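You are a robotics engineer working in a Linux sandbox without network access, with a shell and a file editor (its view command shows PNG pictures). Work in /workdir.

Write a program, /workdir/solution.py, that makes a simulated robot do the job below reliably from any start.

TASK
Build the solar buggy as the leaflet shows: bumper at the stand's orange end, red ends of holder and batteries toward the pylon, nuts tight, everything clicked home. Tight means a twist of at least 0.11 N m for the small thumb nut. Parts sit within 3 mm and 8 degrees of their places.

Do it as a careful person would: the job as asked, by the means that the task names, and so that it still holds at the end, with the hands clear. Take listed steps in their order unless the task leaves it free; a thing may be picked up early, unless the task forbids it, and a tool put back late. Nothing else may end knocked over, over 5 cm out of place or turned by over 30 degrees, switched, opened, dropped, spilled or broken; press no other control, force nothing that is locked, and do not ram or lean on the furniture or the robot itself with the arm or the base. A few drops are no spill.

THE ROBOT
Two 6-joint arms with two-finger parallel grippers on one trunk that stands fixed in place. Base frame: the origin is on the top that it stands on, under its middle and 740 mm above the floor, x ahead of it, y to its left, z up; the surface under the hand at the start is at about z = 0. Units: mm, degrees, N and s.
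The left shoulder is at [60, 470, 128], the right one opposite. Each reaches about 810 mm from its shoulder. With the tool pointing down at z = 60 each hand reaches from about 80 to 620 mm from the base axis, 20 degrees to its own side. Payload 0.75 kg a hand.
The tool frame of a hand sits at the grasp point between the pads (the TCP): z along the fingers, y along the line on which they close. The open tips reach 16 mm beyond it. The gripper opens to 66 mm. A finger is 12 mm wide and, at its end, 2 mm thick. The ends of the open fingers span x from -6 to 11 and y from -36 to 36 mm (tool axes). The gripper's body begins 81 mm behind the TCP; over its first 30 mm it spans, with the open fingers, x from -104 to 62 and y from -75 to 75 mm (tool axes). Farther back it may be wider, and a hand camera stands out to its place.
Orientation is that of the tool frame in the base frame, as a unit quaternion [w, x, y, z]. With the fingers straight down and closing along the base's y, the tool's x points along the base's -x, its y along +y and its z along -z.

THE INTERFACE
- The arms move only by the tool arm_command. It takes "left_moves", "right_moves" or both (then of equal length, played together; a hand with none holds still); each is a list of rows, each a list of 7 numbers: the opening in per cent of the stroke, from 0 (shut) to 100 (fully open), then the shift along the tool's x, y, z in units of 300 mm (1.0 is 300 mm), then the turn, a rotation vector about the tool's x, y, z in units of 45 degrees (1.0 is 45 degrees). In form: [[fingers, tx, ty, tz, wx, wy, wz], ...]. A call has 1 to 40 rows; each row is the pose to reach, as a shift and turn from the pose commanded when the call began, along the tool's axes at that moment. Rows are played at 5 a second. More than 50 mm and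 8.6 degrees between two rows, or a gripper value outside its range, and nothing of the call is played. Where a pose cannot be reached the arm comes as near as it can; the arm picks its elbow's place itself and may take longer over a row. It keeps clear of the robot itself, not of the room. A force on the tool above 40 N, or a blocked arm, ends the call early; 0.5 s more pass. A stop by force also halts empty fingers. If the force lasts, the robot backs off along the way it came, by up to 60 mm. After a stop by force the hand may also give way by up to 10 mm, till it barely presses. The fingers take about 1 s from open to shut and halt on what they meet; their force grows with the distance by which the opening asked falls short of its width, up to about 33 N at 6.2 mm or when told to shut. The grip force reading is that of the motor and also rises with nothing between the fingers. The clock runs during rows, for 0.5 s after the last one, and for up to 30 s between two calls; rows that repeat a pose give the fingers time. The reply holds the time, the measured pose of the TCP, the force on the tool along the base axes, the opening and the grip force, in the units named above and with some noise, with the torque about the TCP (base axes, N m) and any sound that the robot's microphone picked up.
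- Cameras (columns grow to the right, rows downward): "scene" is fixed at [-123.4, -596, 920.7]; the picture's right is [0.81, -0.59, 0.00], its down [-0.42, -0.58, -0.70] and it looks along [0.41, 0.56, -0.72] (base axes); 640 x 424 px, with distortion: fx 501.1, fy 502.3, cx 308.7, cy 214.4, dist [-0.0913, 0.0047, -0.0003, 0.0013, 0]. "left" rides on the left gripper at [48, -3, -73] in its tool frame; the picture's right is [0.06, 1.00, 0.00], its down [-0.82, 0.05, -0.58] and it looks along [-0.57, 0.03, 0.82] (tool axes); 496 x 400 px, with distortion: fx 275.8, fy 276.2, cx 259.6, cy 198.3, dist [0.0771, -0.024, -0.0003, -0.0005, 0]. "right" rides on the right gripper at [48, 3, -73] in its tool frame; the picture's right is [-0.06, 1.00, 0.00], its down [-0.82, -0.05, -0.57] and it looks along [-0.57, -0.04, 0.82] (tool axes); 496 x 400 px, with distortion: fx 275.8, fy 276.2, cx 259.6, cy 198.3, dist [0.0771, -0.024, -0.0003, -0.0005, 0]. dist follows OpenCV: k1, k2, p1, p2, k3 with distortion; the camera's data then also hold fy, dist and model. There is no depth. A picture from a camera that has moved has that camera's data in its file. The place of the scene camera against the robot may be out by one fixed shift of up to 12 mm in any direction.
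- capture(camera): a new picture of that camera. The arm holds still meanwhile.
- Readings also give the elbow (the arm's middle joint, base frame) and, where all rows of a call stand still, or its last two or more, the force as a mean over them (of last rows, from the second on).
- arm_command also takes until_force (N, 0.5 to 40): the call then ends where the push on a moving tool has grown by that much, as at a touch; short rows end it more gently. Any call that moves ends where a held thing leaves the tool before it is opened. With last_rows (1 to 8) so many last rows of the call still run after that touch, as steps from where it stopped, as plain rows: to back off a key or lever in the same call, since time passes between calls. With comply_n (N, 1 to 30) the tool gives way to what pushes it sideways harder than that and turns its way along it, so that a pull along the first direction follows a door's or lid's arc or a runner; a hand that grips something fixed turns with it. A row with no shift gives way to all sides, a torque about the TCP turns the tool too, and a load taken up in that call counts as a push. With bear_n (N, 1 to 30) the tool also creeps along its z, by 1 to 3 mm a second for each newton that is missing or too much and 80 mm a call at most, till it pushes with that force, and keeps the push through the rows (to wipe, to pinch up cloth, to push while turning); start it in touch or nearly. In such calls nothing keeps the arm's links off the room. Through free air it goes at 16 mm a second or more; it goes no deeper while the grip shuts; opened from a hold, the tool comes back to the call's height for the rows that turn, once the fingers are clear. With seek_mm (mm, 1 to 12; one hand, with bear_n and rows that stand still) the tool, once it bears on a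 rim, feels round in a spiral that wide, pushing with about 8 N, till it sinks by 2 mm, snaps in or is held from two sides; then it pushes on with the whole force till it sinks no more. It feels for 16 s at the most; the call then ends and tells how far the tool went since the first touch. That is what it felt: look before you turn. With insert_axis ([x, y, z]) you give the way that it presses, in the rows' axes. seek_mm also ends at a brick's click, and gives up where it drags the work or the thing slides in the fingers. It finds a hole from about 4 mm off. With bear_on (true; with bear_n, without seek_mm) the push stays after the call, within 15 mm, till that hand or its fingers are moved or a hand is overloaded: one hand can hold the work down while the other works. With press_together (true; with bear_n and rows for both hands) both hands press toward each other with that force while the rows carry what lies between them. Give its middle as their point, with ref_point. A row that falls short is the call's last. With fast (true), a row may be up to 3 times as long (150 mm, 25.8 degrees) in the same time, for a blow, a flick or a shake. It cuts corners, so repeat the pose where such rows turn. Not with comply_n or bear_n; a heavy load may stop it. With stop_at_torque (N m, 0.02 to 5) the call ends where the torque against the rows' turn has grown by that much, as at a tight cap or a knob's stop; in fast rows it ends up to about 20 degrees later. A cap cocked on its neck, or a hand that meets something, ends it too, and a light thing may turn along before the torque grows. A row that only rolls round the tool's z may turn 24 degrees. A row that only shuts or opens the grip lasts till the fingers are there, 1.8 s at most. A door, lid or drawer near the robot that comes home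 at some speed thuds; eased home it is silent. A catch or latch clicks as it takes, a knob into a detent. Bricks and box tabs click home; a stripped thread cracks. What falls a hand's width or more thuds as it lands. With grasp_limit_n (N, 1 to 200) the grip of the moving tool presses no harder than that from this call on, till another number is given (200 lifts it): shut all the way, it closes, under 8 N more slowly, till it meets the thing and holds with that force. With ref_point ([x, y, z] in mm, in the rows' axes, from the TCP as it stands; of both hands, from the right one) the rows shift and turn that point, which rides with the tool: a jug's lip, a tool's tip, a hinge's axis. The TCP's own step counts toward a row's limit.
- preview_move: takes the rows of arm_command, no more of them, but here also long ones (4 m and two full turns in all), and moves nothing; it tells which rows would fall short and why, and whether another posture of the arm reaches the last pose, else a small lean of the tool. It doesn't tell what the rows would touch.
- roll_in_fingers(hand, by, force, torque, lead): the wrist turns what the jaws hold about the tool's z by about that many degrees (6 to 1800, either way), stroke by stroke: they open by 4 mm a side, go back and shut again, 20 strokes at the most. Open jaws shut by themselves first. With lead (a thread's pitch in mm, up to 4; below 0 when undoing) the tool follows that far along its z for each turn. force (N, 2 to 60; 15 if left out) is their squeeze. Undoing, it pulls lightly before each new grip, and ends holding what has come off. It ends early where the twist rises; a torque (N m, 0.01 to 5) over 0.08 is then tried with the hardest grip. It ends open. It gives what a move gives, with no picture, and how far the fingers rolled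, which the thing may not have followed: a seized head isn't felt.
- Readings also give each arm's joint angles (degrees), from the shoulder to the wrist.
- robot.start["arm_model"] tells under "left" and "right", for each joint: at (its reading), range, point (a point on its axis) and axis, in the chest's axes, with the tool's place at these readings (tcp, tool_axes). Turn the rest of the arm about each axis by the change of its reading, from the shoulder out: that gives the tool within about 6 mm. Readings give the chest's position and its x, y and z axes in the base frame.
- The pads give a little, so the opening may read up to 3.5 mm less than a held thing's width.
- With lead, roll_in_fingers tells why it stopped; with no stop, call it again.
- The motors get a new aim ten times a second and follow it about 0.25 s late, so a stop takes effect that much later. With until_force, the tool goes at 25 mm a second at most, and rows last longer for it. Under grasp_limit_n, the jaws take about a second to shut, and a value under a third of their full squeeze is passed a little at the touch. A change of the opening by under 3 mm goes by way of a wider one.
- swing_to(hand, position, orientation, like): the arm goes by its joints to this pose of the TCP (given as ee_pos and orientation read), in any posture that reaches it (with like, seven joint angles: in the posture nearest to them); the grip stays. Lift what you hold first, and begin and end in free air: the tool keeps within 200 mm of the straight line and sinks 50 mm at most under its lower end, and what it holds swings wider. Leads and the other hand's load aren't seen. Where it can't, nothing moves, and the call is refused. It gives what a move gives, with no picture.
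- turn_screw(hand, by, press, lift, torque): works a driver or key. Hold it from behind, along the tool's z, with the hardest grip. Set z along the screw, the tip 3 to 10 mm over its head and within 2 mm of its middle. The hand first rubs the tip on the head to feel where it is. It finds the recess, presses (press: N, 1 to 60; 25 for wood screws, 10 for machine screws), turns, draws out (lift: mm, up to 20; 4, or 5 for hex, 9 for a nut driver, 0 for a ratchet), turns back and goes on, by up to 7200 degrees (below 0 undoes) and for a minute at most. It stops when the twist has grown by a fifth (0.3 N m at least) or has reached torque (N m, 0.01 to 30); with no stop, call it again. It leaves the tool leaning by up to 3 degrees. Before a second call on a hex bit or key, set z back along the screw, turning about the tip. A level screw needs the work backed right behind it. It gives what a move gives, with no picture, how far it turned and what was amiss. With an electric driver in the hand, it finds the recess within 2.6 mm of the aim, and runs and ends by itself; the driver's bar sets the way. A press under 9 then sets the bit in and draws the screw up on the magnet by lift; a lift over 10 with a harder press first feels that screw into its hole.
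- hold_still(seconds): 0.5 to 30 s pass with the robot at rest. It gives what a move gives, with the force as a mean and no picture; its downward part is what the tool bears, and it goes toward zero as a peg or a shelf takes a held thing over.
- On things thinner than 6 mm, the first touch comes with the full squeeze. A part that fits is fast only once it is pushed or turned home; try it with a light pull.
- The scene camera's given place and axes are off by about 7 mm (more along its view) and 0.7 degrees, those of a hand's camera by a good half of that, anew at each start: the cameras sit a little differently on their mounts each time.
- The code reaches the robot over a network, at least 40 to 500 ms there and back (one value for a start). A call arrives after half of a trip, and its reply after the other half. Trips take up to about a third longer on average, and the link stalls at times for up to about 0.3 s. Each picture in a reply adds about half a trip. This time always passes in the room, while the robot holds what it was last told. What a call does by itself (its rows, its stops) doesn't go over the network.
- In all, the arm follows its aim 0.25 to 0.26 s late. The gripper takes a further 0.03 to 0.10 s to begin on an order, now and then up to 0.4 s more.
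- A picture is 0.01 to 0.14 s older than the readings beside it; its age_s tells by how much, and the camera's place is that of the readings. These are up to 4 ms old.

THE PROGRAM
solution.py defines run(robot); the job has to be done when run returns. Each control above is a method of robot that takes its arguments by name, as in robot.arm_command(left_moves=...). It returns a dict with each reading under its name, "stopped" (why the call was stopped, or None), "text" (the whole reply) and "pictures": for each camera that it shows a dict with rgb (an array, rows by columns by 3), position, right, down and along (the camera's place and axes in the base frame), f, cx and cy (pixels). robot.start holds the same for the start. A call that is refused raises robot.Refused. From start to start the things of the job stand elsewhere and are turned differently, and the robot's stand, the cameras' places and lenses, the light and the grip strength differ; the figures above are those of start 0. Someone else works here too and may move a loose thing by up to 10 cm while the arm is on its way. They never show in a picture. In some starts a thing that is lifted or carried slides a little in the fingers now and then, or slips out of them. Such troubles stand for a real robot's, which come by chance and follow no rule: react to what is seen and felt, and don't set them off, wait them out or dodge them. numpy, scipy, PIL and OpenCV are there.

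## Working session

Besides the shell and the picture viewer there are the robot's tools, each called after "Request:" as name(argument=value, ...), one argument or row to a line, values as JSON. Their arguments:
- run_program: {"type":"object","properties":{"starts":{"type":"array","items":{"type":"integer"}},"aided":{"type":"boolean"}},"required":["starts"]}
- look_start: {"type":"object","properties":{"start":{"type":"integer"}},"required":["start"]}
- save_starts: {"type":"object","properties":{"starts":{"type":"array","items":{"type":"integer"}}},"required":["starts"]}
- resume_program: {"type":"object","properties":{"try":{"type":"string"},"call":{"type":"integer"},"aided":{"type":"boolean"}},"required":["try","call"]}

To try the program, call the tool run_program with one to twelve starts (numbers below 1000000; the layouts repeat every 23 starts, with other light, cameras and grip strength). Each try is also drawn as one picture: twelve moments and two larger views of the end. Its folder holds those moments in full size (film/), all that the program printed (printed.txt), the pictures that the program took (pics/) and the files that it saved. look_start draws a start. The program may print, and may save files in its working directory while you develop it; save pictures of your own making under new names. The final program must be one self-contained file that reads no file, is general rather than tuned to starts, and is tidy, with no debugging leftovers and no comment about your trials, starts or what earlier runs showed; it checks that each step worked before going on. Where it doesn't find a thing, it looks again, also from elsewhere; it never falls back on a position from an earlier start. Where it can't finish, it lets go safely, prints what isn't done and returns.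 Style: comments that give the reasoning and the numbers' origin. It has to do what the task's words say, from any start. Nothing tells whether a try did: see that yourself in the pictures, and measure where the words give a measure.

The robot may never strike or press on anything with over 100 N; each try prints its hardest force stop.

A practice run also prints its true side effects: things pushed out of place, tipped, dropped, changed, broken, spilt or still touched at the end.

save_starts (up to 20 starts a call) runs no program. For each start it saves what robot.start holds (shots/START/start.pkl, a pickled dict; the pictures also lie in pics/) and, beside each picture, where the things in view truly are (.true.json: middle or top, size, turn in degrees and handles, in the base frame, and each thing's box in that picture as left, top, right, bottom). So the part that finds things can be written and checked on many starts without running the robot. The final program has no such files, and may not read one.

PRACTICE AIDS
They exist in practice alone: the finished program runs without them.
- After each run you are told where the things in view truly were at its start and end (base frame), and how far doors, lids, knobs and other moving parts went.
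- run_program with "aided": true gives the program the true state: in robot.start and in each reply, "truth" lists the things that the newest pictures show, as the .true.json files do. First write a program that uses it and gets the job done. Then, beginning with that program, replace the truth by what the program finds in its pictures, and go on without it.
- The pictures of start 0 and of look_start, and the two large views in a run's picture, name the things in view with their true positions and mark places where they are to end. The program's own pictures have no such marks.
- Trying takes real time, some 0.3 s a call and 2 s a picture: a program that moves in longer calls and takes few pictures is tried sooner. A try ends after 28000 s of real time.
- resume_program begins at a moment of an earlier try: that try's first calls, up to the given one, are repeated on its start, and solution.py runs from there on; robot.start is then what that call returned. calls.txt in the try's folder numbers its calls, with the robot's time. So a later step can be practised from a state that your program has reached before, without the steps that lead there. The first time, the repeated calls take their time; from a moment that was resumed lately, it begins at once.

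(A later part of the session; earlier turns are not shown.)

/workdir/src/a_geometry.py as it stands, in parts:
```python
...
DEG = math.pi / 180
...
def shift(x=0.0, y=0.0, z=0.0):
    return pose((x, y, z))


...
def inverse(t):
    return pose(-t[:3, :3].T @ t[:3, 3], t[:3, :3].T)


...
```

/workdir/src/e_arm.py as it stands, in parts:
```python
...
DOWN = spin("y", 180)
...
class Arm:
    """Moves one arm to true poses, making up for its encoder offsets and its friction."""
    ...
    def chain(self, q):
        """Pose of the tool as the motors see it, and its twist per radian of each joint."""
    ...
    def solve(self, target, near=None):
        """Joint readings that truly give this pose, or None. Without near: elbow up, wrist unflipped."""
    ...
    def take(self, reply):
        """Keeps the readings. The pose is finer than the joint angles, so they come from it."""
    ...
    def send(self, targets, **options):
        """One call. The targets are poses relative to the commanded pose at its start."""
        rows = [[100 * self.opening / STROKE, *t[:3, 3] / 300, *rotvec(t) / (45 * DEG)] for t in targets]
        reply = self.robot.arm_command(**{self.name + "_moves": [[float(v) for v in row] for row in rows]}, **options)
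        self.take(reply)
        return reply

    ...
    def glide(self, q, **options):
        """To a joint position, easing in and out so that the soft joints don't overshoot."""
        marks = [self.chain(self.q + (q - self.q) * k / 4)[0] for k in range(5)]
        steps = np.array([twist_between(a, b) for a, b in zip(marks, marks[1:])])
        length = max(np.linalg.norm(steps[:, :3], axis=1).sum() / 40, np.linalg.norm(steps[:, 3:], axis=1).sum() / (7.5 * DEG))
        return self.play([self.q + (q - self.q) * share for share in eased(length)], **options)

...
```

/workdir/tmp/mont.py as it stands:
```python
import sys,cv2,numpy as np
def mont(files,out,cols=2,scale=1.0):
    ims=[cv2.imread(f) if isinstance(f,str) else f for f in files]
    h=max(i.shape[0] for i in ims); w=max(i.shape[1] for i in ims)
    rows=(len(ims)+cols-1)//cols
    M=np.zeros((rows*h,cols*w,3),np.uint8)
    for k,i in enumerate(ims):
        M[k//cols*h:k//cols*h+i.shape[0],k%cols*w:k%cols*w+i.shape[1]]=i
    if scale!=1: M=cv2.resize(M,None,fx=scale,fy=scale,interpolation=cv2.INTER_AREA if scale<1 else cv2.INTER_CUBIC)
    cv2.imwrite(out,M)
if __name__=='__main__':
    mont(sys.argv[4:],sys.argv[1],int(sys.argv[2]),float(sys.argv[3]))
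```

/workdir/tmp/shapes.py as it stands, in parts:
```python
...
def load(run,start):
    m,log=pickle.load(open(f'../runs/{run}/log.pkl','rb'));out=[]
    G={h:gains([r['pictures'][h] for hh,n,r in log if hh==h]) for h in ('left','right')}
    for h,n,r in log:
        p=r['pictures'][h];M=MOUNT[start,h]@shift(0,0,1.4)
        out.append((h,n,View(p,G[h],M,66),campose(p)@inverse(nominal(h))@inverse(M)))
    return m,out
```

```bash
cd /workdir && cat src/e_arm.py exp/survey.py build.py
```

```text
# ---------------------------------------------------------------------- arms

JOINTS = [0, 1, 3, 4, 5, 6]  # the third of the seven listed joints is rigid
DOWN = spin("y", 180)
STROKE = 66.0


class Trouble(Exception):
    """A step went wrong in a way that a fresh attempt may cure."""


class Arm:
    """Moves one arm to true poses, making up for its encoder offsets and its friction."""

    # What the cameras calibrate: six joint zeros, then twists of the foot and of the tool.
    ERROR_SIZES = np.r_[np.array([1.2, 1.0, 1.0, 3.0, 2.0, 3.0]) * DEG,
                        2.0, 2.0, 2.0, np.array([0.3, 0.3, 0.1]) * DEG,
                        0.7, 0.7, 1.0, np.array([0.25, 0.25, 0.3]) * DEG]

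    def __init__(self, robot, name):
        self.robot, self.name = robot, name
        self.side = 1 if name == "left" else -1
        start, model = robot.start, robot.start["arm_model"][name]
        chest = pose(start["chest position"], np.array(start["chest axes"]).T)
        self.zero = np.array(model["at"])[JOINTS] * DEG
        self.limits = np.array(model["range"])[JOINTS] * DEG
        self.points = apply(chest, np.array(model["point"])[JOINTS])
        self.axes = unit(np.array(model["axis"])[JOINTS] @ chest[:3, :3].T)
        self.home = chest @ pose(model["tcp"], Rotation.from_matrix(np.array(model["tool_axes"]).T).as_matrix())
        self.foot = pose(self.points[1])
        self.errors = np.zeros(18)
        self.opening = STROKE
        self.friction = np.ones(6)
        self.slack = np.zeros(6)
        self.take(start)

    def chain(self, q):
        """Pose of the tool as the motors see it, and its twist per radian of each joint."""
        t, points, axes = np.eye(4), [], []
        for point, axis, angle in zip(self.points, self.axes, q - self.zero):
            points.append(apply(t, point))
            axes.append(t[:3, :3] @ axis)
            r = turn(axis * angle)
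            t = t @ pose(point - r @ point, r)
        t = t @ self.home
        return t, np.vstack([(np.cross(axes, t[:3, 3] - points) @ t[:3, :3]).T, (axes @ t[:3, :3]).T])

    def _invert(self, target, q):
        for _ in range(40):
            t, rows = self.chain(q)
            step = np.linalg.lstsq(rows, twist_between(t, target), rcond=None)[0]
            q = q + step * min(1.0, 0.5 / (np.abs(step).max() + 1e-12))
            if np.abs(step).max() < 1e-4:
                return q
        return None

    def _foot_error(self):
        return twisted(self.foot, self.errors[6:12]) @ inverse(self.foot)

    def tool(self, q=None):
        """The true pose of the tool."""
        q = self.q if q is None else q
        return twisted(self._foot_error() @ self.chain(q + self.errors[:6])[0], self.errors[12:])

    def error_rows(self, q):
        """Twist of the tool per calibration number."""
        t, rows = self.chain(q + self.errors[:6])
        return np.hstack([rows, carry_twist(inverse(self.foot) @ t), np.eye(6)])

    def solve(self, target, near=None):
        """Joint readings that truly give this pose, or None. Without near: elbow up, wrist unflipped."""
        wanted = inverse(self._foot_error()) @ target @ inverse(twisted(np.eye(4), self.errors[12:]))
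        if near is None:
            wrist = apply(wanted @ inverse(self.home), self.points[4]) - self.points[1]
            if not 170 < np.linalg.norm(wrist) < 606:
                return None
            near = self.zero.copy()
            was = self.points[4] - self.points[1]
            near[0] += self.axes[0, 2] * (math.atan2(wrist[1], wrist[0]) - math.atan2(was[1], was[0]))
            near[1:] = np.array([15, 85, 0, 80, 0]) * DEG
            t, rows = self.chain(near)
            across = t[:3, :3].T @ wanted[:3, 1]
            near[5] = rows[5, 5] * math.atan2(-across[0], across[1])
            q = self._invert(wanted, near)
            if q is not None:
                q[5] = (q[5] + math.pi) % (2 * math.pi) - math.pi
        else:
            q = self._invert(wanted, near + self.errors[:6])
        return None if q is None else q - self.errors[:6]

    def margin(self, q):
        """Degrees to the nearest joint limit; the elbow counts as limited where the arm is nearly straight."""
        if q is None:
            return -1.0
        return min((q - self.limits[:, 0]).min(), (self.limits[:, 1] - q).min(), q[2] - 32 * DEG) / DEG - 4

    def take(self, reply):
        """Keeps the readings. The pose is finer than the joint angles, so they come from it."""
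        w, x, y, z = reply[self.name + "_orientation"]
        t = pose(reply[self.name + "_ee_pos"], Rotation.from_quat([x, y, z, w]).as_matrix())
        rough = np.array(reply[self.name + "_joint angles"])[JOINTS] * DEG
        fine = self._invert(t, rough)
        self.q = rough if fine is None or np.abs(fine - rough).max() > 2 * DEG else fine
        self.gap = reply[self.name + "_finger_gap"]
        self.force = np.array(reply[self.name + "_force"])

    def lead(self, q, slack):
        """How far each joint's command runs ahead of it; slack is +1 or -1 while it slides.

        Measured on the free arm: the shoulder's friction and sag grow with the reach."""
        reach = np.linalg.norm((self.chain(q)[0][:3, 3] - self.points[1])[:2]) / 500
        friction = np.array([0.17, 0.15 + 0.95 * reach, 0.43, 0.2, 0.25, 0.2]) * DEG * self.friction
        return np.array([0, -1.05 * reach, -0.4, 0, 0, 0]) * DEG + friction * slack, friction

    def send(self, targets, **options):
        """One call. The targets are poses relative to the commanded pose at its start."""
        rows = [[100 * self.opening / STROKE, *t[:3, 3] / 300, *rotvec(t) / (45 * DEG)] for t in targets]
        reply = self.robot.arm_command(**{self.name + "_moves": [[float(v) for v in row] for row in rows]}, **options)
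        self.take(reply)
        return reply

    def play(self, path, rest=2, **options):
        """Runs through joint positions, one a row, taking up each joint's slack where it turns round."""
        path = list(path) + [path[-1]] * rest
        while True:
            before, start_slack = self.q, self.slack
            command = self.q + self.lead(self.q, self.slack)[0]
            base, last, slack, targets = inverse(self.chain(command)[0]), self.q, self.slack, [np.eye(4)]
            while path and len(targets) <= 36:
                q = path.pop(0)
                turned = np.abs(q - last) > 0.04 * DEG
                slack, last = np.where(turned, np.sign(q - last), slack), np.where(turned, q, last)
                command = q + self.lead(q, slack)[0]
                step = twist_between(targets[-1], base @ self.chain(command)[0])
                # A row may span 50 mm and 8.6 degrees.
                parts = 1 + int(max(np.linalg.norm(step[:3]) / 48, np.linalg.norm(step[3:]) / (8.4 * DEG)))
                targets += [twisted(targets[-1], step * (k + 1) / parts) for k in range(parts)]
            reply = self.send(targets[1:41], **options)
            self._watch_slack(before, start_slack, command, reply["stopped"], not path)
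            if reply["stopped"] or not path:
                return reply

    def _watch_slack(self, before, start_slack, command, stopped, settled):
        moved_by = self.q - before
        middle, friction = self.lead(self.q, 0)
        inside = (command - self.q - middle) / friction
        if stopped:
            self.slack = np.where(np.abs(moved_by) > 0.2 * DEG, np.sign(moved_by), start_slack)
            return
        self.slack = np.clip(inside, -1, 1)
        slid = (np.abs(moved_by) > 0.2 * DEG) & (moved_by * inside > 0)
        self.slack[slid] = np.sign(moved_by[slid])

    def glide(self, q, **options):
        """To a joint position, easing in and out so that the soft joints don't overshoot."""
        marks = [self.chain(self.q + (q - self.q) * k / 4)[0] for k in range(5)]
        steps = np.array([twist_between(a, b) for a, b in zip(marks, marks[1:])])
        length = max(np.linalg.norm(steps[:, :3], axis=1).sum() / 40, np.linalg.norm(steps[:, 3:], axis=1).sum() / (7.5 * DEG))
        return self.play([self.q + (q - self.q) * share for share in eased(length)], **options)

    def line(self, target, speed=20.0, **options):
        """Straight to a true pose, at up to speed mm a row."""
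        here = self.tool()
        whole = twist_between(here, target)
        path = [self.q]
        for share in eased(max(np.linalg.norm(whole[:3]) / speed, np.linalg.norm(whole[3:]) / (6 * DEG))):
            path.append(self.solve(twisted(here, whole * share), path[-1]))
            if self.margin(path[-1]) < min(-3.0, self.margin(self.q) - 0.5) or path[-1] is None:
                raise Trouble("a straight move leaves the %s arm's reach" % self.name)
        return self.play(path[1:], **options)

    def settle(self, target, within=0.3, height_within=1.5, tries=5):
        """Corrects the pose until the readings agree with it."""
        for _ in range(tries):
            here = self.tool()
            off = target[:3, 3] - here[:3, 3]
            if (np.linalg.norm(off[:2]) < within and abs(off[2]) < height_within
                    and np.linalg.norm(twist_between(here, target)[3:]) < max(0.5, within) * DEG):
                return
            self.line(target, 4.0, rest=3)

    def grip(self, opening, **options):
        self.opening = float(np.clip(opening, 0, STROKE))
        return self.send([np.eye(4)] * 3, **options)


def eased(length):
    """Shares of a way that is so many full rows long, with slower rows at both ends."""
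    count = math.ceil(length + 2)
    speeds = np.minimum(np.minimum(np.arange(1, count + 1) / 2, np.arange(count, 0, -1) / 3), 1)
    return np.cumsum(speeds) / speeds.sum()

import pickle,time
def run(robot):
    np.set_printoptions(precision=2,suppress=True,linewidth=200)
    t0=time.time()
    arms=[Arm(robot,n) for n in ('left','right')];log=[];err=[]
    def go(a,x,y,z,yaw,tilt=0):
        q=a.solve(on_table(x,a.side*y,a.side*yaw,z)@spin('y',tilt)@DOWN)
        assert a.margin(q)>0,(x,y,z,yaw,tilt)
        r=a.glide(q)
        if r['stopped']:print(r['stopped'])
    for a in arms:
        a.take(robot.hold_still(seconds=0.5)); go(a,260,340,240,0)
    for a in arms:
        a.take(robot.hold_still(seconds=0.5))
        for v in ((260,400,240,0,5),(130,210,250,0,5),(270,200,250,0,5),(400,230,250,0,5),(490,330,240,0,-8),(420,380,240,70,0),(420,300,230,-80,5),(380,150,210,-90,5),(230,170,230,-90,5),(300,90,190,-150,0),(260,340,240,0,0)):
            go(a,*v)
            if v[0]!=260 or v[1]!=340: log.append((a.name,a.q.copy(),robot.capture(camera=a.name)['pictures'][a.name]))
    a=arms[1];rng=np.random.default_rng(0)
    go(a,330,60,130,0)
    for k in range(6):
        T=shift(*(np.array([330,-60,130])+rng.uniform(-1,1,3)*[2,2,3]*(1 if k else 0)))@DOWN
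        for i in range(3):
            a.line(T,4.0,rest=3); err.append((k,i,(a.tool()[:3,3]-T[:3,3]),np.degrees(a.q-a.solve(T,a.q)),a.slack.copy()))
    pickle.dump(({k:v for k,v in robot.start.items() if k!='pictures'},log,err),open('log.pkl','wb'))
    print('t',round(time.time()-t0))
import glob,sys
main=sys.argv[1] if len(sys.argv)>1 else 'src/z_run.py'
open('solution.py','w').write(''.join(open(f).read() for f in sorted(glob.glob('src/[a-y]_*.py')))+open(main).read())
compile(open('solution.py').read(),'s','exec')
```

```bash
cd /workdir && cat tmp/shapes.py && cat tmp/core.py && python3 -c "
import pickle;print(pickle.load(open('tmp/par.pkl','rb')))"
```

```text
from core import *
import core
core.FINGER=[(16,-3,7,2),(-20,-16,16,17.5),(-48,-27,29,23),(-66,-32,33,24)]
class P(dict):
    __getattr__=dict.__getitem__
def ring(x,hx,hy,w,z,paint):
    return moved(mirrored(box((hx-w,hx),hy,z,paint),'x')+mirrored(box(hx-w,(hy-w,hy),z,paint),'y'),shift(x))
def chassis(p):
    o=box(116,29,(0,p.t),'teal')+box((p.o0,p.o1),p.oy,(p.t,p.t+.04),'orange')
    o+=mirrored(rod('z',(p.bx,p.by),(p.t,p.bz),p.br,'teal')+box(p.rx,(p.ry,29),(p.t,p.rz),'teal')+box((p.c0,p.c1),(p.cy0,p.cy1),(p.t,p.t+.04),'orange'),'y')
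    for ax in (p.af,p.ar):
        o+=moved(mirrored(box((p.k0,p.k1),(p.ky0,p.ky1),(p.t,p.kz),'teal'),'xy')+rod('z',(p.px,p.py),(p.kz,p.pz),p.pr,'teal')+rod('z',(-p.px,-p.py),(p.kz,p.pz),p.pr,'teal'),shift(ax))
    o+=ring(p.sx,p.shx,p.shy,p.sw,(p.t,p.sz),'teal')+ring(p.yx,p.yhx,p.yhy,p.sw,(p.t,p.yz),'teal')
    o+=moved(mirrored(rod('z',(p.hx,0),(p.t,p.hz),p.br,'teal')+rod('z',(p.post,0),(p.t,p.tz),p.postr,'teal')+rod('z',(p.post,0),(p.tz,p.top),p.postr,'steel'),'x'),shift(p.mid))
    return o
def stand(p):
    o=box((-p.L,p.ox),p.W,(0,p.h),'wood')+box((p.ox,p.L),p.W,(0,p.h),'orange')
    for s,c in ((1,'orange'),(-1,'grey')):
        o+=box((s*p.e0,s*p.e1),p.y1,(p.h,p.h2),c)+mirrored(box((s*p.r0,s*p.e0),(p.y0,p.y1),(p.h,p.h2),c),'y')+box((s*p.L,s*p.tx),p.ty,(0,2),'steel')
    return o
def axle(p):
    return moved(rod('y',(0,0),p.sl,p.sr,'yellow')+rod('y',(0,0),p.w0,p.ar,'steel')+mirrored(rod('y',(0,0),(p.w0,p.w1),p.R,'black')+rod('y',(0,0),(p.w0-.05,p.w1+.05),p.hr,'yellow'),'y'),shift(z=21.7))
def keeper(p): return box(p.x,28,(0,p.z),'blue')+bore(p.hx,p.hy,p.z,p.r)+bore(-p.hx,-p.hy,p.z,p.r)
def bumper(p): return box(p.x,28,(0,p.z),'orange')+mirrored(bore(0,p.hy,p.z,p.r),'y')
def switch(p): return box(p.x,11,(0,p.z),'black')+box(p.rx,p.ry,(p.z,p.rz),'red')
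def holder(p):
    o=box(p.x,25,(0,p.t),'black')+mirrored(box((p.b0,p.b1),p.by,(p.t,p.bz),'black')+bore(p.hx,0,p.bz,p.r),'x')
    o+=mirrored(box((p.s0,p.e0),(p.sy,25),(p.t,p.sz),'black'),'xy')
    o+=mirrored(box((p.e0,p.x),(p.ey0,p.ey1),(p.t,p.ez),'black')+box((-p.r0,-p.r1),(p.ey0,p.ey1),(p.rz0,p.rz),'red')+box((p.px-p.pl,p.px+p.pl),(p.py-p.pw,p.py+p.pw),(p.t,p.t+.04),'white')+box((p.px-p.pw,p.px+p.pw),(p.py-p.pl,p.py+p.pl),(p.t,p.t+.04),'white'),'y')
    return o
def battery(p): return rod('x',(0,7.1),(-p.L,p.a),p.r,'green')+rod('x',(0,7.1),(p.a,p.b),p.r,'red')
def spacer(p): return rod('z',(0,0),(0,36),p.r,'pink')+bore(0,0,36,p.hr)
def nut(p): return rod('z',(0,0),(0,p.z),10.5,'orange')+bore(0,0,p.z,p.hr)
def panel(p):
    o=box(52,p.y,(0,p.z),'black')+mirrored(bore(p.hx,0,p.z,p.r),'x')+box(p.cx,p.cy,(p.z,p.z+.02),'cell')
    return o+mirrored(box((p.l0-p.lw,p.l0+p.lw),(1,p.cy-1),(p.z,p.z+.06),'white')+box((p.l1-p.lw,p.l1+p.lw),(1,p.cy-1),(p.z,p.z+.06),'white'),'xy')
def motor(p):
    o=[]
    for a,b,c in ((p.x0,p.x1,'slate'),(p.x1,p.x2,'black')):
        o+=box((a,b),p.fy,(0,15),c)+mirrored(rod('x',(10-p.r,7.5),(a,b),p.r,c),'y')
    return o+rod('x',(0,7.5),(p.b0,p.x0),p.br,'brass')+rod('x',(0,7.5),(p.s0,p.b0),1,'white')+mirrored(box((p.v0,p.v1),(p.vy0,p.vy1),(15,15.04),'hole'),'y')
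def clip(p): return box(p.x,p.y,(p.z0,p.z),'yellow')+mirrored(box(p.x,(p.y0,p.y),(0,p.z0),'yellow'),'y')
def pylon(p):
    return box(p.fx,p.fy,(0,p.fz),'white')+box(p.cx,p.cy,(p.fz,p.p0),'white')+box(p.px,p.py,(p.p0,p.p1),'white')+mirrored(box((p.ax,p.px),(p.ay,p.py),(p.p1,67),'white')+box((p.bx,p.px),(p.by,p.ay),(p.p1,p.bz),'white'),'xy')
PAR=dict(
 chassis=P(t=3,o0=99,o1=115.5,oy=28.5,bx=107,by=16,bz=11,br=2.3,rx=35,ry=26.5,rz=11,c0=-53,c1=52,cy0=7,cy1=9.5,af=83,ar=-92,k0=4,k1=12,ky0=20,ky1=28,kz=14,px=8.5,py=24,pz=19,pr=1.8,sx=60,shx=8.5,shy=13.5,sw=2.2,sz=8,yx=-65,yhx=12,yhy=15,yz=9,hx=19,hz=11,post=40,postr=2.4,tz=44,top=54.5,mid=0),
 stand=P(L=119,W=32,h=20,ox=90,e0=117,e1=119.5,y0=29.7,y1=32,h2=25,r0=58,tx=135,ty=8),
 axle=P(sl=17,sr=5.2,w0=36,w1=45.5,ar=1.6,R=21.7,hr=14),keeper=P(x=12,z=10,hx=8.5,hy=24,r=2.3),bumper=P(x=7,z=14,hy=16,r=2.8),switch=P(x=6,z=16,rx=4.5,ry=8,rz=18),
 holder=P(x=29,t=2.5,b0=12,b1=26,by=7,bz=9,hx=19,r=2.8,s0=14,e0=26.5,sy=22.5,sz=10,ey0=7.5,ey1=23,ez=16,r0=26.5,r1=29.5,rz0=2.5,rz=18,px=-17,py=15,pl=4,pw=1),
 battery=P(L=25,a=14,b=24,r=7.1),spacer=P(r=7,hr=3),nut=P(z=13,hr=2.8),panel=P(y=28,z=4,hx=40,r=3,cx=33,cy=25,l0=8,l1=24,lw=.5),
 motor=P(x0=-11,x1=9,x2=14,fy=6,r=7.4,b0=-14,br=3,s0=-22,v0=-2,v1=5,vy0=1.7,vy1=3.7),clip=P(x=6,y=14,y0=11.5,z0=17,z=20),
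 pylon=P(fx=9.5,fy=12,fz=7,cx=6,cy=7,p0=58,p1=62,px=16,py=14,ax=7,ay=10.5,bx=13,by=6,bz=67))
if os.path.exists('par.pkl'):
    for k,v in pickle.load(open('par.pkl','rb')).items(): PAR[k].update({a:b for a,b in v.items() if a in PAR[k]})
def save(): pickle.dump({k:dict(v) for k,v in PAR.items()},open('par.pkl','wb'))
def solid(n): return Solid(globals()[n](PAR[n]))
def shapefit(name,obs,fixed=(),its=(3,3,2,2,1.5,1.5,1,1,1),sig=1.5):
    """obs: list of [view,T,prior,cov]"""
    par=PAR[name];keys=[k for k in par if k not in fixed];f=globals()[name];v0=np.array([par[k] for k in keys],float)
    for wd in its:
        S=Solid(f(par));Sd=[Solid(f(P({**par,k:par[k]+.01}))) for k in keys];nk=len(keys)
        n=nk+6*len(obs);H=np.zeros((n,n));b=np.zeros(n);Q=[]
        for gi,ob in enumerate(obs):
            view,T,pr,C=ob;o=Outline.of(view,S,T,(),2.0);pt=o.points[:,1]
            loc=np.einsum('mij,nmi->nmj',S.frames[:,:3,:3],pt[:,None]-S.frames[:,:3,3]);u=loc/S.halves
            e=abs(abs(loc)-S.halves);out=np.maximum(abs(loc)-S.halves,0).sum(2)
            d=np.where(S.round,abs(np.hypot(loc[...,0],loc[...,1])-S.halves[:,0]),np.sort(e,2)[...,:2].sum(2))+out
            pc=d.argmin(1);u=u[np.arange(len(pt)),pc]
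            Jp=o.jacobian(T)
            Js=np.array([((np.einsum('nij,nj->ni',s.frames[pc,:3,:3],u*s.halves[pc])+s.frames[pc,:3,3]-pt)*Jp[:,:3]).sum(1)/.01 for s in Sd]).T
            off,st=o.candidates(2*wd+1);near=st*np.exp(-.5*(off/wd)**2);tot=near.sum(1);w=o.weights()*tot/(tot+.25)*2;r=(near*off).sum(1)/(tot+1e-9)
            Q.append(o.weights()@near.max(1)/o.weights().sum())
            idx=np.r_[:nk,nk+6*gi+np.arange(6)];Jm=np.c_[Js,Jp];H[np.ix_(idx,idx)]+=Jm.T*w@Jm;b[idx]+=Jm.T@(w*r)
            K=np.linalg.inv(C);i6=idx[-6:];H[np.ix_(i6,i6)]+=K;b[i6]+=K@twist_between(T,pr)
        H[:nk,:nk]+=np.eye(nk)/sig**2;b[:nk]+=(v0-np.array([par[k] for k in keys]))/sig**2
        d=np.linalg.solve(H,b)
        for k,x in zip(keys,d):par[k]+=x
        for gi,ob in enumerate(obs):ob[1]=twisted(ob[1],d[nk+6*gi:][:6])
    sd=np.sqrt(np.diag(np.linalg.inv(H)))
    print(name,np.array(Q),' '.join(f'{k}={par[k]:.1f}'+('?' if s>.35 else '') for k,s in zip(keys,sd)))
MOUNT=pickle.load(open('mounts.pkl','rb'))
def nominal(h):
    s=1 if h=='left' else -1
    return pose([47.7,-2.85*s,-73.2],Rotation.from_matrix(np.array([[0.06*s,0.9982,0],[-0.8169,0.049*s,-0.5746],[-0.5736,0.0347*s,0.8184]]).T).as_matrix())
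def gains(pics):
    a=np.concatenate([p['rgb'][:140:3,::3].reshape(-1,3) for p in pics]).astype(float);a=a[a.mean(1)>np.percentile(a.mean(1),30)]
    return 1/np.median(a/a.mean(1)[:,None],0)
def load(run,start):
    m,log=pickle.load(open(f'../runs/{run}/log.pkl','rb'));out=[]
    G={h:gains([r['pictures'][h] for hh,n,r in log if hh==h]) for h in ('left','right')}
    for h,n,r in log:
        p=r['pictures'][h];M=MOUNT[start,h]@shift(0,0,1.4)
        out.append((h,n,View(p,G[h],M,66),campose(p)@inverse(nominal(h))@inverse(M)))
    return m,out
# loads the source parts into one namespace for offline work
import glob,os,pickle,sys,json,time
_here=os.path.dirname(os.path.abspath(__file__))
for _f in sorted(glob.glob(_here+'/../src/[a-y]_*.py')):
    exec(compile(open(_f).read(),_f,'exec'))
np.set_printoptions(precision=2,suppress=True,linewidth=200)
from mont import mont
def rgbof(view):
    return np.clip(view.features@np.linalg.inv(TO_FEATURES).T,0,255).astype(np.uint8)
def draw(view,items,S=3,pad=15,roi=None,size=None,text=None):
    """items: list of Outline or (solid,t,others)"""
    ol=[o if isinstance(o,Outline) else Outline.of(view,o[0],o[1],o[2] if len(o)>2 else (),2.0) for o in items]
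    im=rgbof(view)[:,:,::-1]
    if roi is None:
        px=np.concatenate([o.pixels.reshape(-1,2) for o in ol[:1]]+[np.zeros((0,2))])
        if not len(px): px=np.array([[0,0],[495,399]])
        lo=np.maximum(px.min(0)-pad,0).astype(int);hi=np.minimum(px.max(0)+pad,[496,400]).astype(int)
    else: lo,hi=np.array(roi[:2]),np.array(roi[2:])
    if size: S=size/max(hi-lo)
    im=cv2.resize(np.ascontiguousarray(im[lo[1]:hi[1],lo[0]:hi[0]]),None,fx=S,fy=S,interpolation=cv2.INTER_CUBIC)
    for k,o in enumerate(ol):
        for p in o.pixels.reshape(-1,2):
            q=((p-lo+0.5)*S-0.5).round().astype(int)
            cv2.rectangle(im,(q[0],q[1]),(q[0]+int(S>2.5),q[1]+int(S>2.5)),[(255,0,255),(0,255,255),(0,255,0),(255,255,0)][k%4],-1)
    if text: cv2.putText(im,text,(3,12),0,0.42,(0,0,255),1)
    return im
def campose(p): 
    return pose(p['position'],Rotation.from_matrix(np.array([p['right'],p['down'],p['along']],float).T).as_matrix())
{'chassis': {'t': np.float64(2.4152144598926215), 'o0': np.float64(100.25725985334286), 'o1': np.float64(114.33939245151186), 'oy': np.float64(28.068782257713718), 'bx': np.float64(107.35853570566945), 'by': np.float64(16.110608158722485), 'bz': np.float64(11.435295637273683), 'br': np.float64(2.2426058845742722), 'rx': np.float64(36.23512933135836), 'ry': np.float64(26.391345748377223), 'rz': np.float64(10.027698736049363), 'c0': np.float64(-55.823970526799066), 'c1': np.float64(51.74905492611211), 'cy0': np.float64(8.77257406917197), 'cy1': np.float64(11.264663690834391), 'af': np.float64(85.52057995434059), 'ar': np.float64(-96.39493576128422), 'k0': np.float64(2.7921541421534632), 'k1': np.float64(11.914701875554181), 'ky0': np.float64(20.034386480484095), 'ky1': np.float64(27.946680864594292), 'kz': np.float64(16.035077768483465),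 'px': 8, 'py': 24, 'pz': 20, 'pr': 1.8, 'sx': np.float64(60.13495921594175), 'shx': np.float64(8.317478831852373), 'shy': np.float64(13.486811966975983), 'sw': 2.2, 'sz': np.float64(6.781215296091693), 'yx': np.float64(-68.23236961866706), 'yhx': np.float64(12.34972751370167), 'yhy': np.float64(14.692129071171124), 'yz': np.float64(9.492683296262726), 'hx': np.float64(19.975603263087436), 'hz': np.float64(9.584886459682947), 'post': np.float64(41.95140022250498), 'postr': np.float64(2.530979293052913), 'tz': np.float64(40.58545829696519), 'top': np.float64(52.069243498981024), 'mid': np.float64(-2.48440188048863)}, 'stand': {'L': np.float64(119.15298938912464), 'W': np.float64(32.201621290912996), 'h': np.float64(19.798978720036164), 'ox': np.float64(90.8407156370282), 'e0': np.float64(117.29069125730133), 'e1': np.float64(119.43701149471623), 'y0': np.float64(30.11237028113076), 'y1': np.float64(32.15877325617519), 'h2': np.float64(26.160360365643495), 'r0': np.float64(60.00190655829134), 'tx': np.float64(132.09766749813568), 'ty': np.float64(7.613073983786375)}, 'axle': {'sl': np.float64(19.484496754213776), 'sr': np.float64(5.127460863968756), 'w0': np.float64(37.3063941685095), 'w1': np.float64(47.330818023923115), 'ar': np.float64(1.770892862823779), 'R': 21.7, 'hr': np.float64(15.66862733627178)}, 'keeper': {'x': 12, 'z': np.float64(9.622265537390076), 'hx': np.float64(8.021032902335076), 'hy': np.float64(24.05384940977033), 'r': np.float64(2.1151470689834047)}, 'bumper': {'x': np.float64(6.865887537050024), 'z': np.float64(14.228634085168496), 'hy': np.float64(16.061748763272945), 'r': np.float64(2.6380363561692546)}, 'switch': {'x': np.float64(6.0265920932089125), 'z': np.float64(15.453519358022604), 'rx': np.float64(4.266407921273451), 'ry': np.float64(7.232202521757186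), 'rz': np.float64(17.72125819279868)}, 'holder': {'x': np.float64(29.67720172121931), 't': np.float64(1.811254551611223), 'b0': np.float64(13.100646604034308), 'b1': np.float64(29.380733476661554), 'by': np.float64(7.472402514415725), 'bz': np.float64(8.507202281036209), 'hx': np.float64(20.055035701065968), 'r': np.float64(2.787969422204472), 's0': np.float64(13.002579464147546), 'e0': np.float64(26.56454120542795), 'sy': np.float64(22.862067469409958), 'sz': np.float64(8.626717058408335), 'ey0': np.float64(7.512406648892131), 'ey1': np.float64(22.493679734178627), 'ez': np.float64(17.203066806457418), 'r0': np.float64(26.762283933221788), 'r1': np.float64(29.24479886027749), 'rz0': np.float64(7.097238582810316), 'rz': np.float64(17.501855417823794), 'px': np.float64(-17.987373191231196), 'py': np.float64(15.017085159032359), 'pl': np.float64(4.227777899768695), 'pw': np.float64(1.187340425311785)}, 'battery': {'L': np.float64(25.78984416429313), 'a': np.float64(14.789156520442733), 'b': np.float64(23.93510155846611), 'r': 7.1}, 'spacer': {'r': 7, 'hr': np.float64(2.898076334536222)}, 'nut': {'z': np.float64(9.582368176407693), 'hr': np.float64(2.813508395883204)}, 'panel': {'y': 28, 'z': 1.5, 'hx': np.float64(42.09204945060274), 'r': np.float64(3.0308356199914757), 'cx': np.float64(33.51377401453705), 'cy': np.float64(25.091166127318704), 'l0': np.float64(8.509972430678214), 'l1': np.float64(25.55948485793013), 'lw': np.float64(1.1292003901682983)}, 'motor': {'x0': np.float64(-10.894640110320914), 'x1': np.float64(9.879039522690531), 'x2': np.float64(15.430636281821664), 'fy': np.float64(7.092342014926845), 'r': np.float64(7.779083899233743), 'b0': np.float64(-16.02510032837013), 'br': np.float64(2.8033430719990835), 's0': np.float64(-22.675794405693114), 'v0': np.float64(-1.9999999999999998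), 'v1': np.float64(5.0), 'vy0': np.float64(1.7000000000000002), 'vy1': np.float64(3.7000000000000006)}, 'clip': {'x': np.float64(6.260087290600514), 'y': np.float64(14.145684960588785), 'y0': np.float64(10.497563428434876), 'z0': np.float64(17.882294390915938), 'z': np.float64(18.71902775149644)}, 'pylon': {'fx': np.float64(9.378109958591414), 'fy': np.float64(12.411299371570895), 'fz': np.float64(6.492358583926163), 'cx': np.float64(6.809911552072727), 'cy': np.float64(7.997547212909695), 'p0': np.float64(59.34241953227316), 'p1': np.float64(61.03189553760809), 'px': np.float64(15.7118086781624), 'py': np.float64(13.774570399501153), 'ax': np.float64(6.479203377285153), 'ay': np.float64(10.631341595458819), 'bx': np.float64(13.38653470318934), 'by': np.float64(5.5243671403099555), 'bz': np.float64(68.00966480610887)}}
```

Request:
run_program(
  starts=[0,1],
)

```text
start 0: the program ran to its end; ended at 140 s after 67 calls; force stops 0; side effects: none; picture: runs/008_start0/film.png
truly, at the start (base frame, mm): buggy chassis middle [131.0, -4.0, 28.0], turned -107.0 degrees; wheel axle middle [457.0, -68.0, 22.0], turned 79.0 degrees; wheel axle middle [236.0, 334.0, 22.0], turned 5.0 degrees; panel spacer middle [381.0, -124.0, 18.0], turned -143.0 degrees; panel spacer middle [363.0, -348.0, 18.0], turned 139.0 degrees; roof panel middle [475.0, -174.0, 14.0], turned -101.0 degrees; buggy motor middle [310.0, -315.0, 8.0], turned -155.0 degrees; axle keeper middle [239.0, 150.0, 5.0], turned -107.0 degrees; axle keeper middle [463.0, 408.0, 5.0], turned -172.0 degrees; bumper middle [392.0, 253.0, 7.0], turned -142.0 degrees; twin cell holder middle [485.0, 143.0, 9.0], turned 113.0 degrees; solar battery middle [470.0, 45.0, 7.0], turned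 -18.0 degrees; solar battery middle [351.0, 157.0, 7.0], turned -68.0 degrees; switch block middle [529.0, -280.0, 9.0], turned -120.0 degrees; small thumb nut middle [261.0, -95.0, 7.0], turned -117.0 degrees; small thumb nut middle [371.0, -201.0, 7.0], turned -34.0 degrees
truly, at the end (base frame, mm): buggy chassis middle [131.0, -4.0, 28.0], turned -107.0 degrees; wheel axle middle [457.0, -68.0, 22.0], turned 79.0 degrees; wheel axle middle [236.0, 334.0, 22.0], turned 5.0 degrees; panel spacer middle [381.0, -124.0, 18.0], turned -143.0 degrees; panel spacer middle [363.0, -348.0, 18.0], turned 139.0 degrees; roof panel middle [475.0, -174.0, 14.0], turned -101.0 degrees; buggy motor middle [310.0, -315.0, 8.0], turned -155.0 degrees; axle keeper middle [239.0, 150.0, 5.0], turned -107.0 degrees; axle keeper middle [463.0, 408.0, 5.0], turned -172.0 degrees; bumper middle [392.0, 253.0, 7.0], turned -142.0 degrees; twin cell holder middle [485.0, 143.0, 9.0], turned 113.0 degrees; solar battery middle [470.0, 45.0, 7.0], turned -18.0 degrees; solar battery middle [351.0, 157.0, 7.0], turned -68.0 degrees; switch block middle [529.0, -280.0, 9.0], turned -120.0 degrees; small thumb nut middle [261.0, -95.0, 7.0], turned -117.0 degrees; small thumb nut middle [371.0, -201.0, 7.0], turned -34.0 degrees
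t 57

start 1: the program ran to its end; ended at 116 s after 67 calls; force stops 0; side effects: none; picture: runs/008_start1/film.png
truly, at the start (base frame, mm): buggy chassis middle [449.0, 7.0, 28.0], turned -103.0 degrees; wheel axle middle [157.0, -133.0, 22.0], turned -82.0 degrees; wheel axle middle [304.0, 239.0, 22.0], turned 166.0 degrees; panel spacer middle [477.0, -365.0, 18.0], turned 167.0 degrees; panel spacer middle [228.0, -270.0, 18.0], turned -127.0 degrees; roof panel middle [485.0, -182.0, 14.0], turned -87.0 degrees; buggy motor middle [273.0, -277.0, 8.0], turned 169.0 degrees; axle keeper middle [209.0, -41.0, 5.0], turned -32.0 degrees; axle keeper middle [598.0, 244.0, 5.0], turned -84.0 degrees; bumper middle [378.0, 266.0, 7.0], turned -139.0 degrees; twin cell holder middle [478.0, 184.0, 9.0], turned -88.0 degrees; solar battery middle [662.0, 305.0, 7.0], turned 37.0 degrees; solar battery middle [257.0, 59.0, 7.0], turned 113.0 degrees; switch block middle [591.0, -260.0, 9.0], turned 88.0 degrees; small thumb nut middle [287.0, -185.0, 7.0], turned 142.0 degrees; small thumb nut middle [259.0, -129.0, 7.0], turned -133.0 degrees
truly, at the end (base frame, mm): buggy chassis middle [449.0, 7.0, 28.0], turned -103.0 degrees; wheel axle middle [157.0, -133.0, 22.0], turned -82.0 degrees; wheel axle middle [304.0, 239.0, 22.0], turned 166.0 degrees; panel spacer middle [228.0, -270.0, 18.0], turned -127.0 degrees; roof panel middle [485.0, -182.0, 14.0], turned -87.0 degrees; buggy motor middle [273.0, -277.0, 8.0], turned 169.0 degrees; axle keeper middle [209.0, -41.0, 5.0], turned -32.0 degrees; axle keeper middle [598.0, 244.0, 5.0], turned -84.0 degrees; bumper middle [378.0, 266.0, 7.0], turned -139.0 degrees; twin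 cell holder middle [478.0, 184.0, 9.0], turned -88.0 degrees; solar battery middle [662.0, 305.0, 7.0], turned 37.0 degrees; solar battery middle [257.0, 59.0, 7.0], turned 113.0 degrees; small thumb nut middle [287.0, -185.0, 7.0], turned 142.0 degrees; small thumb nut middle [259.0, -129.0, 7.0], turned -133.0 degrees; motor pylon middle [421.0, -151.0, 34.0], turned 76.0 degrees; saddle clip middle [324.0, -248.0, 10.0], turned 50.0 degrees
t 50
```

```bash
cd /workdir/tmp && cat mont.py && cat > v1.py <<'E'
from core import *
m,log,err=pickle.load(open(f'../runs/{sys.argv[1]}/log.pkl','rb'))
for e in err: print(e)
ims=[p['rgb'][::-1,::-1,::-1].copy() for h,q,p in log]
rows=[np.hstack([cv2.resize(i,(372,300),interpolation=cv2.INTER_AREA) for i in ims[k:k+5]]) for k in range(0,20,5)]
cv2.imwrite('m.png',np.vstack(rows))
E
python3 v1.py 008_start1
```

```text
import sys,cv2,numpy as np
def mont(files,out,cols=2,scale=1.0):
    ims=[cv2.imread(f) if isinstance(f,str) else f for f in files]
    h=max(i.shape[0] for i in ims); w=max(i.shape[1] for i in ims)
    rows=(len(ims)+cols-1)//cols
    M=np.zeros((rows*h,cols*w,3),np.uint8)
    for k,i in enumerate(ims):
        M[k//cols*h:k//cols*h+i.shape[0],k%cols*w:k%cols*w+i.shape[1]]=i
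    if scale!=1: M=cv2.resize(M,None,fx=scale,fy=scale,interpolation=cv2.INTER_AREA if scale<1 else cv2.INTER_CUBIC)
    cv2.imwrite(out,M)
if __name__=='__main__':
    mont(sys.argv[4:],sys.argv[1],int(sys.argv[2]),float(sys.argv[3]))
(0, 0, array([-0.9,  0.4,  0.7]), array([ 0.08, -0.32,  0.4 ,  0.09, -0.42,  0.06]), array([ 0.56, -1.  ,  1.  ,  1.  ,  0.7 , -1.  ]))
(0, 1, array([2. , 0.1, 0.2]), array([-0.19, -0.06,  0.06, -0.  , -0.41, -0.19]), array([ 0.1 ,  1.  , -1.  , -0.99,  1.  , -1.  ]))
(0, 2, array([1.5, 0.8, 0.1]), array([-0.06,  0.28, -0.48, -0.1 ,  0.14,  0.41]), array([ 1.  ,  1.  ,  0.11, -0.51,  1.  , -1.  ]))
(1, 0, array([-0.77,  0.95, -0.68]), array([-0.02,  0.29, -0.35,  0.39,  0.31,  0.05]), array([ 1.  , -1.  ,  1.  , -0.93, -0.24, -1.  ]))
(1, 1, array([-0.37,  0.85,  1.42]), array([-0.  , -0.02, -0.24,  0.22,  0.13,  0.09]), array([ 1., -1.,  1., -1., -1., -1.]))
(1, 2, array([ 0.23, -0.35,  0.72]), array([ 0.07, -0.2 ,  0.19, -0.29, -0.18, -0.12]), array([ 0.58, -0.82,  1.  ,  0.45, -1.  , -1.  ]))
(2, 0, array([1.77, 0.18, 2.14]), array([-0.06, -0.15, -0.17, -0.26, -0.13,  0.2 ]), array([-1.  ,  1.  , -1.  ,  1.  , -0.49, -1.  ]))
(2, 1, array([-1.93, -0.12, -0.26]), array([ 0.1 , -0.15,  0.3 ,  0.19, -0.02, -0.03]), array([ 0.4,  1. ,  1. ,  1. ,  1. , -1. ]))
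(2, 2, array([-0.33, -0.22,  2.44]), array([ 0.04, -0.07, -0.36, -0.06,  0.52,  0.05]), array([-1.,  1., -1., -1., -1., -1.]))
(3, 0, array([-1.74, -1.96, -2.62]), array([-0.01, -0.33,  1.04,  0.13, -0.5 , -0.03]), array([-0.95,  1.  , -1.  ,  0.35,  0.98, -0.87]))
(3, 1, array([ 0.16, -0.86, -3.12]), array([-0.12,  0.44, -0.12,  0.13,  0.32, -0.14]), array([-0.22,  1.  , -1.  , -1.  , -0.28, -0.17]))
(3, 2, array([-0.24, -1.56, -2.42]), array([ 0.03,  0.05,  0.39, -0.25, -0.05, -0.06]), array([ 0.85, -1.  ,  1.  ,  0.27, -1.  ,  1.  ]))
(4, 0, array([ 0.57, -2.63, -0.98]), array([-0.27, -0.02,  0.22,  0.09,  0.27, -0.28]), array([ 0.56, -1.  ,  0.48,  1.  , -0.1 ,  0.38]))
(4, 1, array([ 1.07, -0.43,  1.02]), array([ 0.02, -0.17,  0.08, -0.38, -0.17,  0.07]), array([ 1.  , -0.84, -1.  ,  0.92, -1.  ,  1.  ]))
(4, 2, array([-0.23,  0.87,  3.02]), array([ 0.17, -0.16, -0.31, -0.22,  0.19,  0.08]), array([ 0.,  1., -1.,  1.,  1., -1.]))
(5, 0, array([-1.4 ,  1.55,  2.25]), array([ 0.33, -0.16, -0.17, -0.23,  0.05,  0.24]), array([-0.93,  1.  , -0.6 ,  1.  , -1.  , -0.19]))
(5, 1, array([-0.9 , -0.95, -3.45]), array([-0.15, -0.07,  0.78,  0.45, -0.55, -0.33]), array([-1.  ,  1.  , -0.82, -1.  ,  1.  ,  0.63]))
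(5, 2, array([-1.6 ,  0.45, -2.85]), array([ 0.11,  0.38, -0.08,  0.2 ,  0.24, -0.15]), array([ 1.,  1., -1., -1.,  1.,  1.]))
```

View /workdir/tmp/m.png

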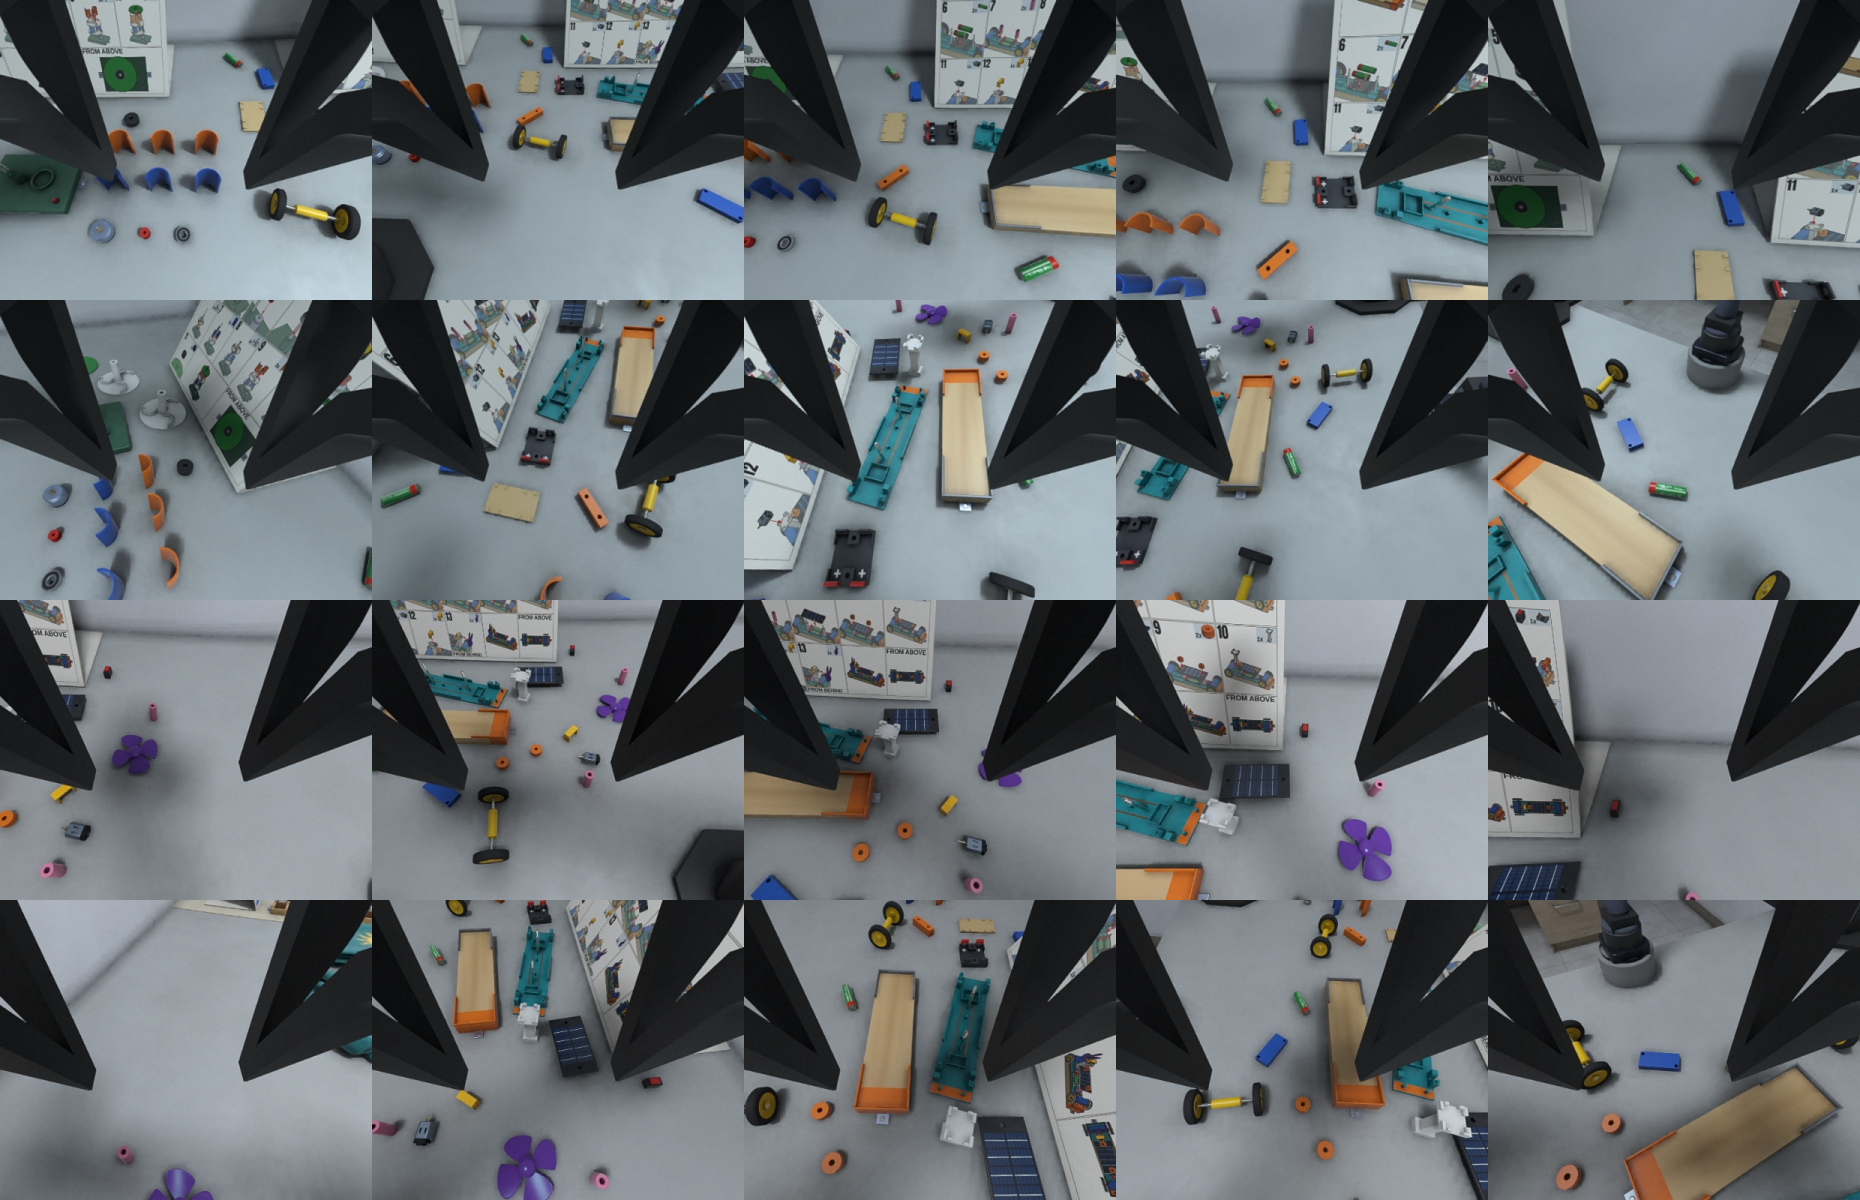

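```bash
cd /workdir && cat > exp/hyst.py <<'E'

import pickle,time
def run(robot):
    arms=[Arm(robot,n) for n in ('left','right')];log=[]
    rng=np.random.default_rng(1)
    for a,(x,y) in zip(arms,((330,150),(330,-20))):
        a.take(robot.hold_still(seconds=0.5))
        T=shift(x,y,120)@DOWN
        if a.name=='right':
            l=arms[0]; l.glide(l.solve(shift(260,340,240)@DOWN))
        qq=Rotation.from_matrix(T[:3,:3]).as_quat()
        r=robot.swing_to(hand=a.name,position=list(T[:3,3]),orientation=[qq[3],*qq[:3]]);a.take(r)
        qc=a.solve(T,a.q);q0=qc.copy()
        d=np.ones(6);amp=np.array([.6,1.8,1.2,.9,.9,.9])*DEG;step=np.array([.07,.2,.14,.1,.1,.1])*DEG
        for k in range(110):
            d=np.where(qc-q0>amp*rng.uniform(.3,1,6),-1,np.where(qc-q0<-amp*rng.uniform(.3,1,6),1,d))
            qn=qc+d*step*(1 if k<70 else rng.uniform(0,4,6))
            rel=inverse(a.chain(qc)[0])@a.chain(qn)[0];qc=qn
            r=a.send([rel]*2)
            log.append((a.name,r['time_s'],qc.copy(),a.q.copy(),r[a.name+'_joint angles'],r[a.name+'_ee_pos'],r[a.name+'_orientation'],r[a.name+'_force']))
            if k%10==9:
                r=robot.hold_still(seconds=2);a.take(r)
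                log.append((a.name,r['time_s'],qc.copy(),a.q.copy(),r[a.name+'_joint angles'],r[a.name+'_ee_pos'],r[a.name+'_orientation'],r[a.name+'_force']))
    print(log[-1])
    pickle.dump(log,open('log.pkl','wb'))
E
python3 build.py exp/hyst.py; python3 -c "import matplotlib; print(matplotlib.__version__)"
```

```text
Traceback (most recent call last):
  File "<string>", line 1, in <module>
    import matplotlib; print(matplotlib.__version__)
    ^^^^^^^^^^^^^^^^^
ModuleNotFoundError: No module named 'matplotlib'
```

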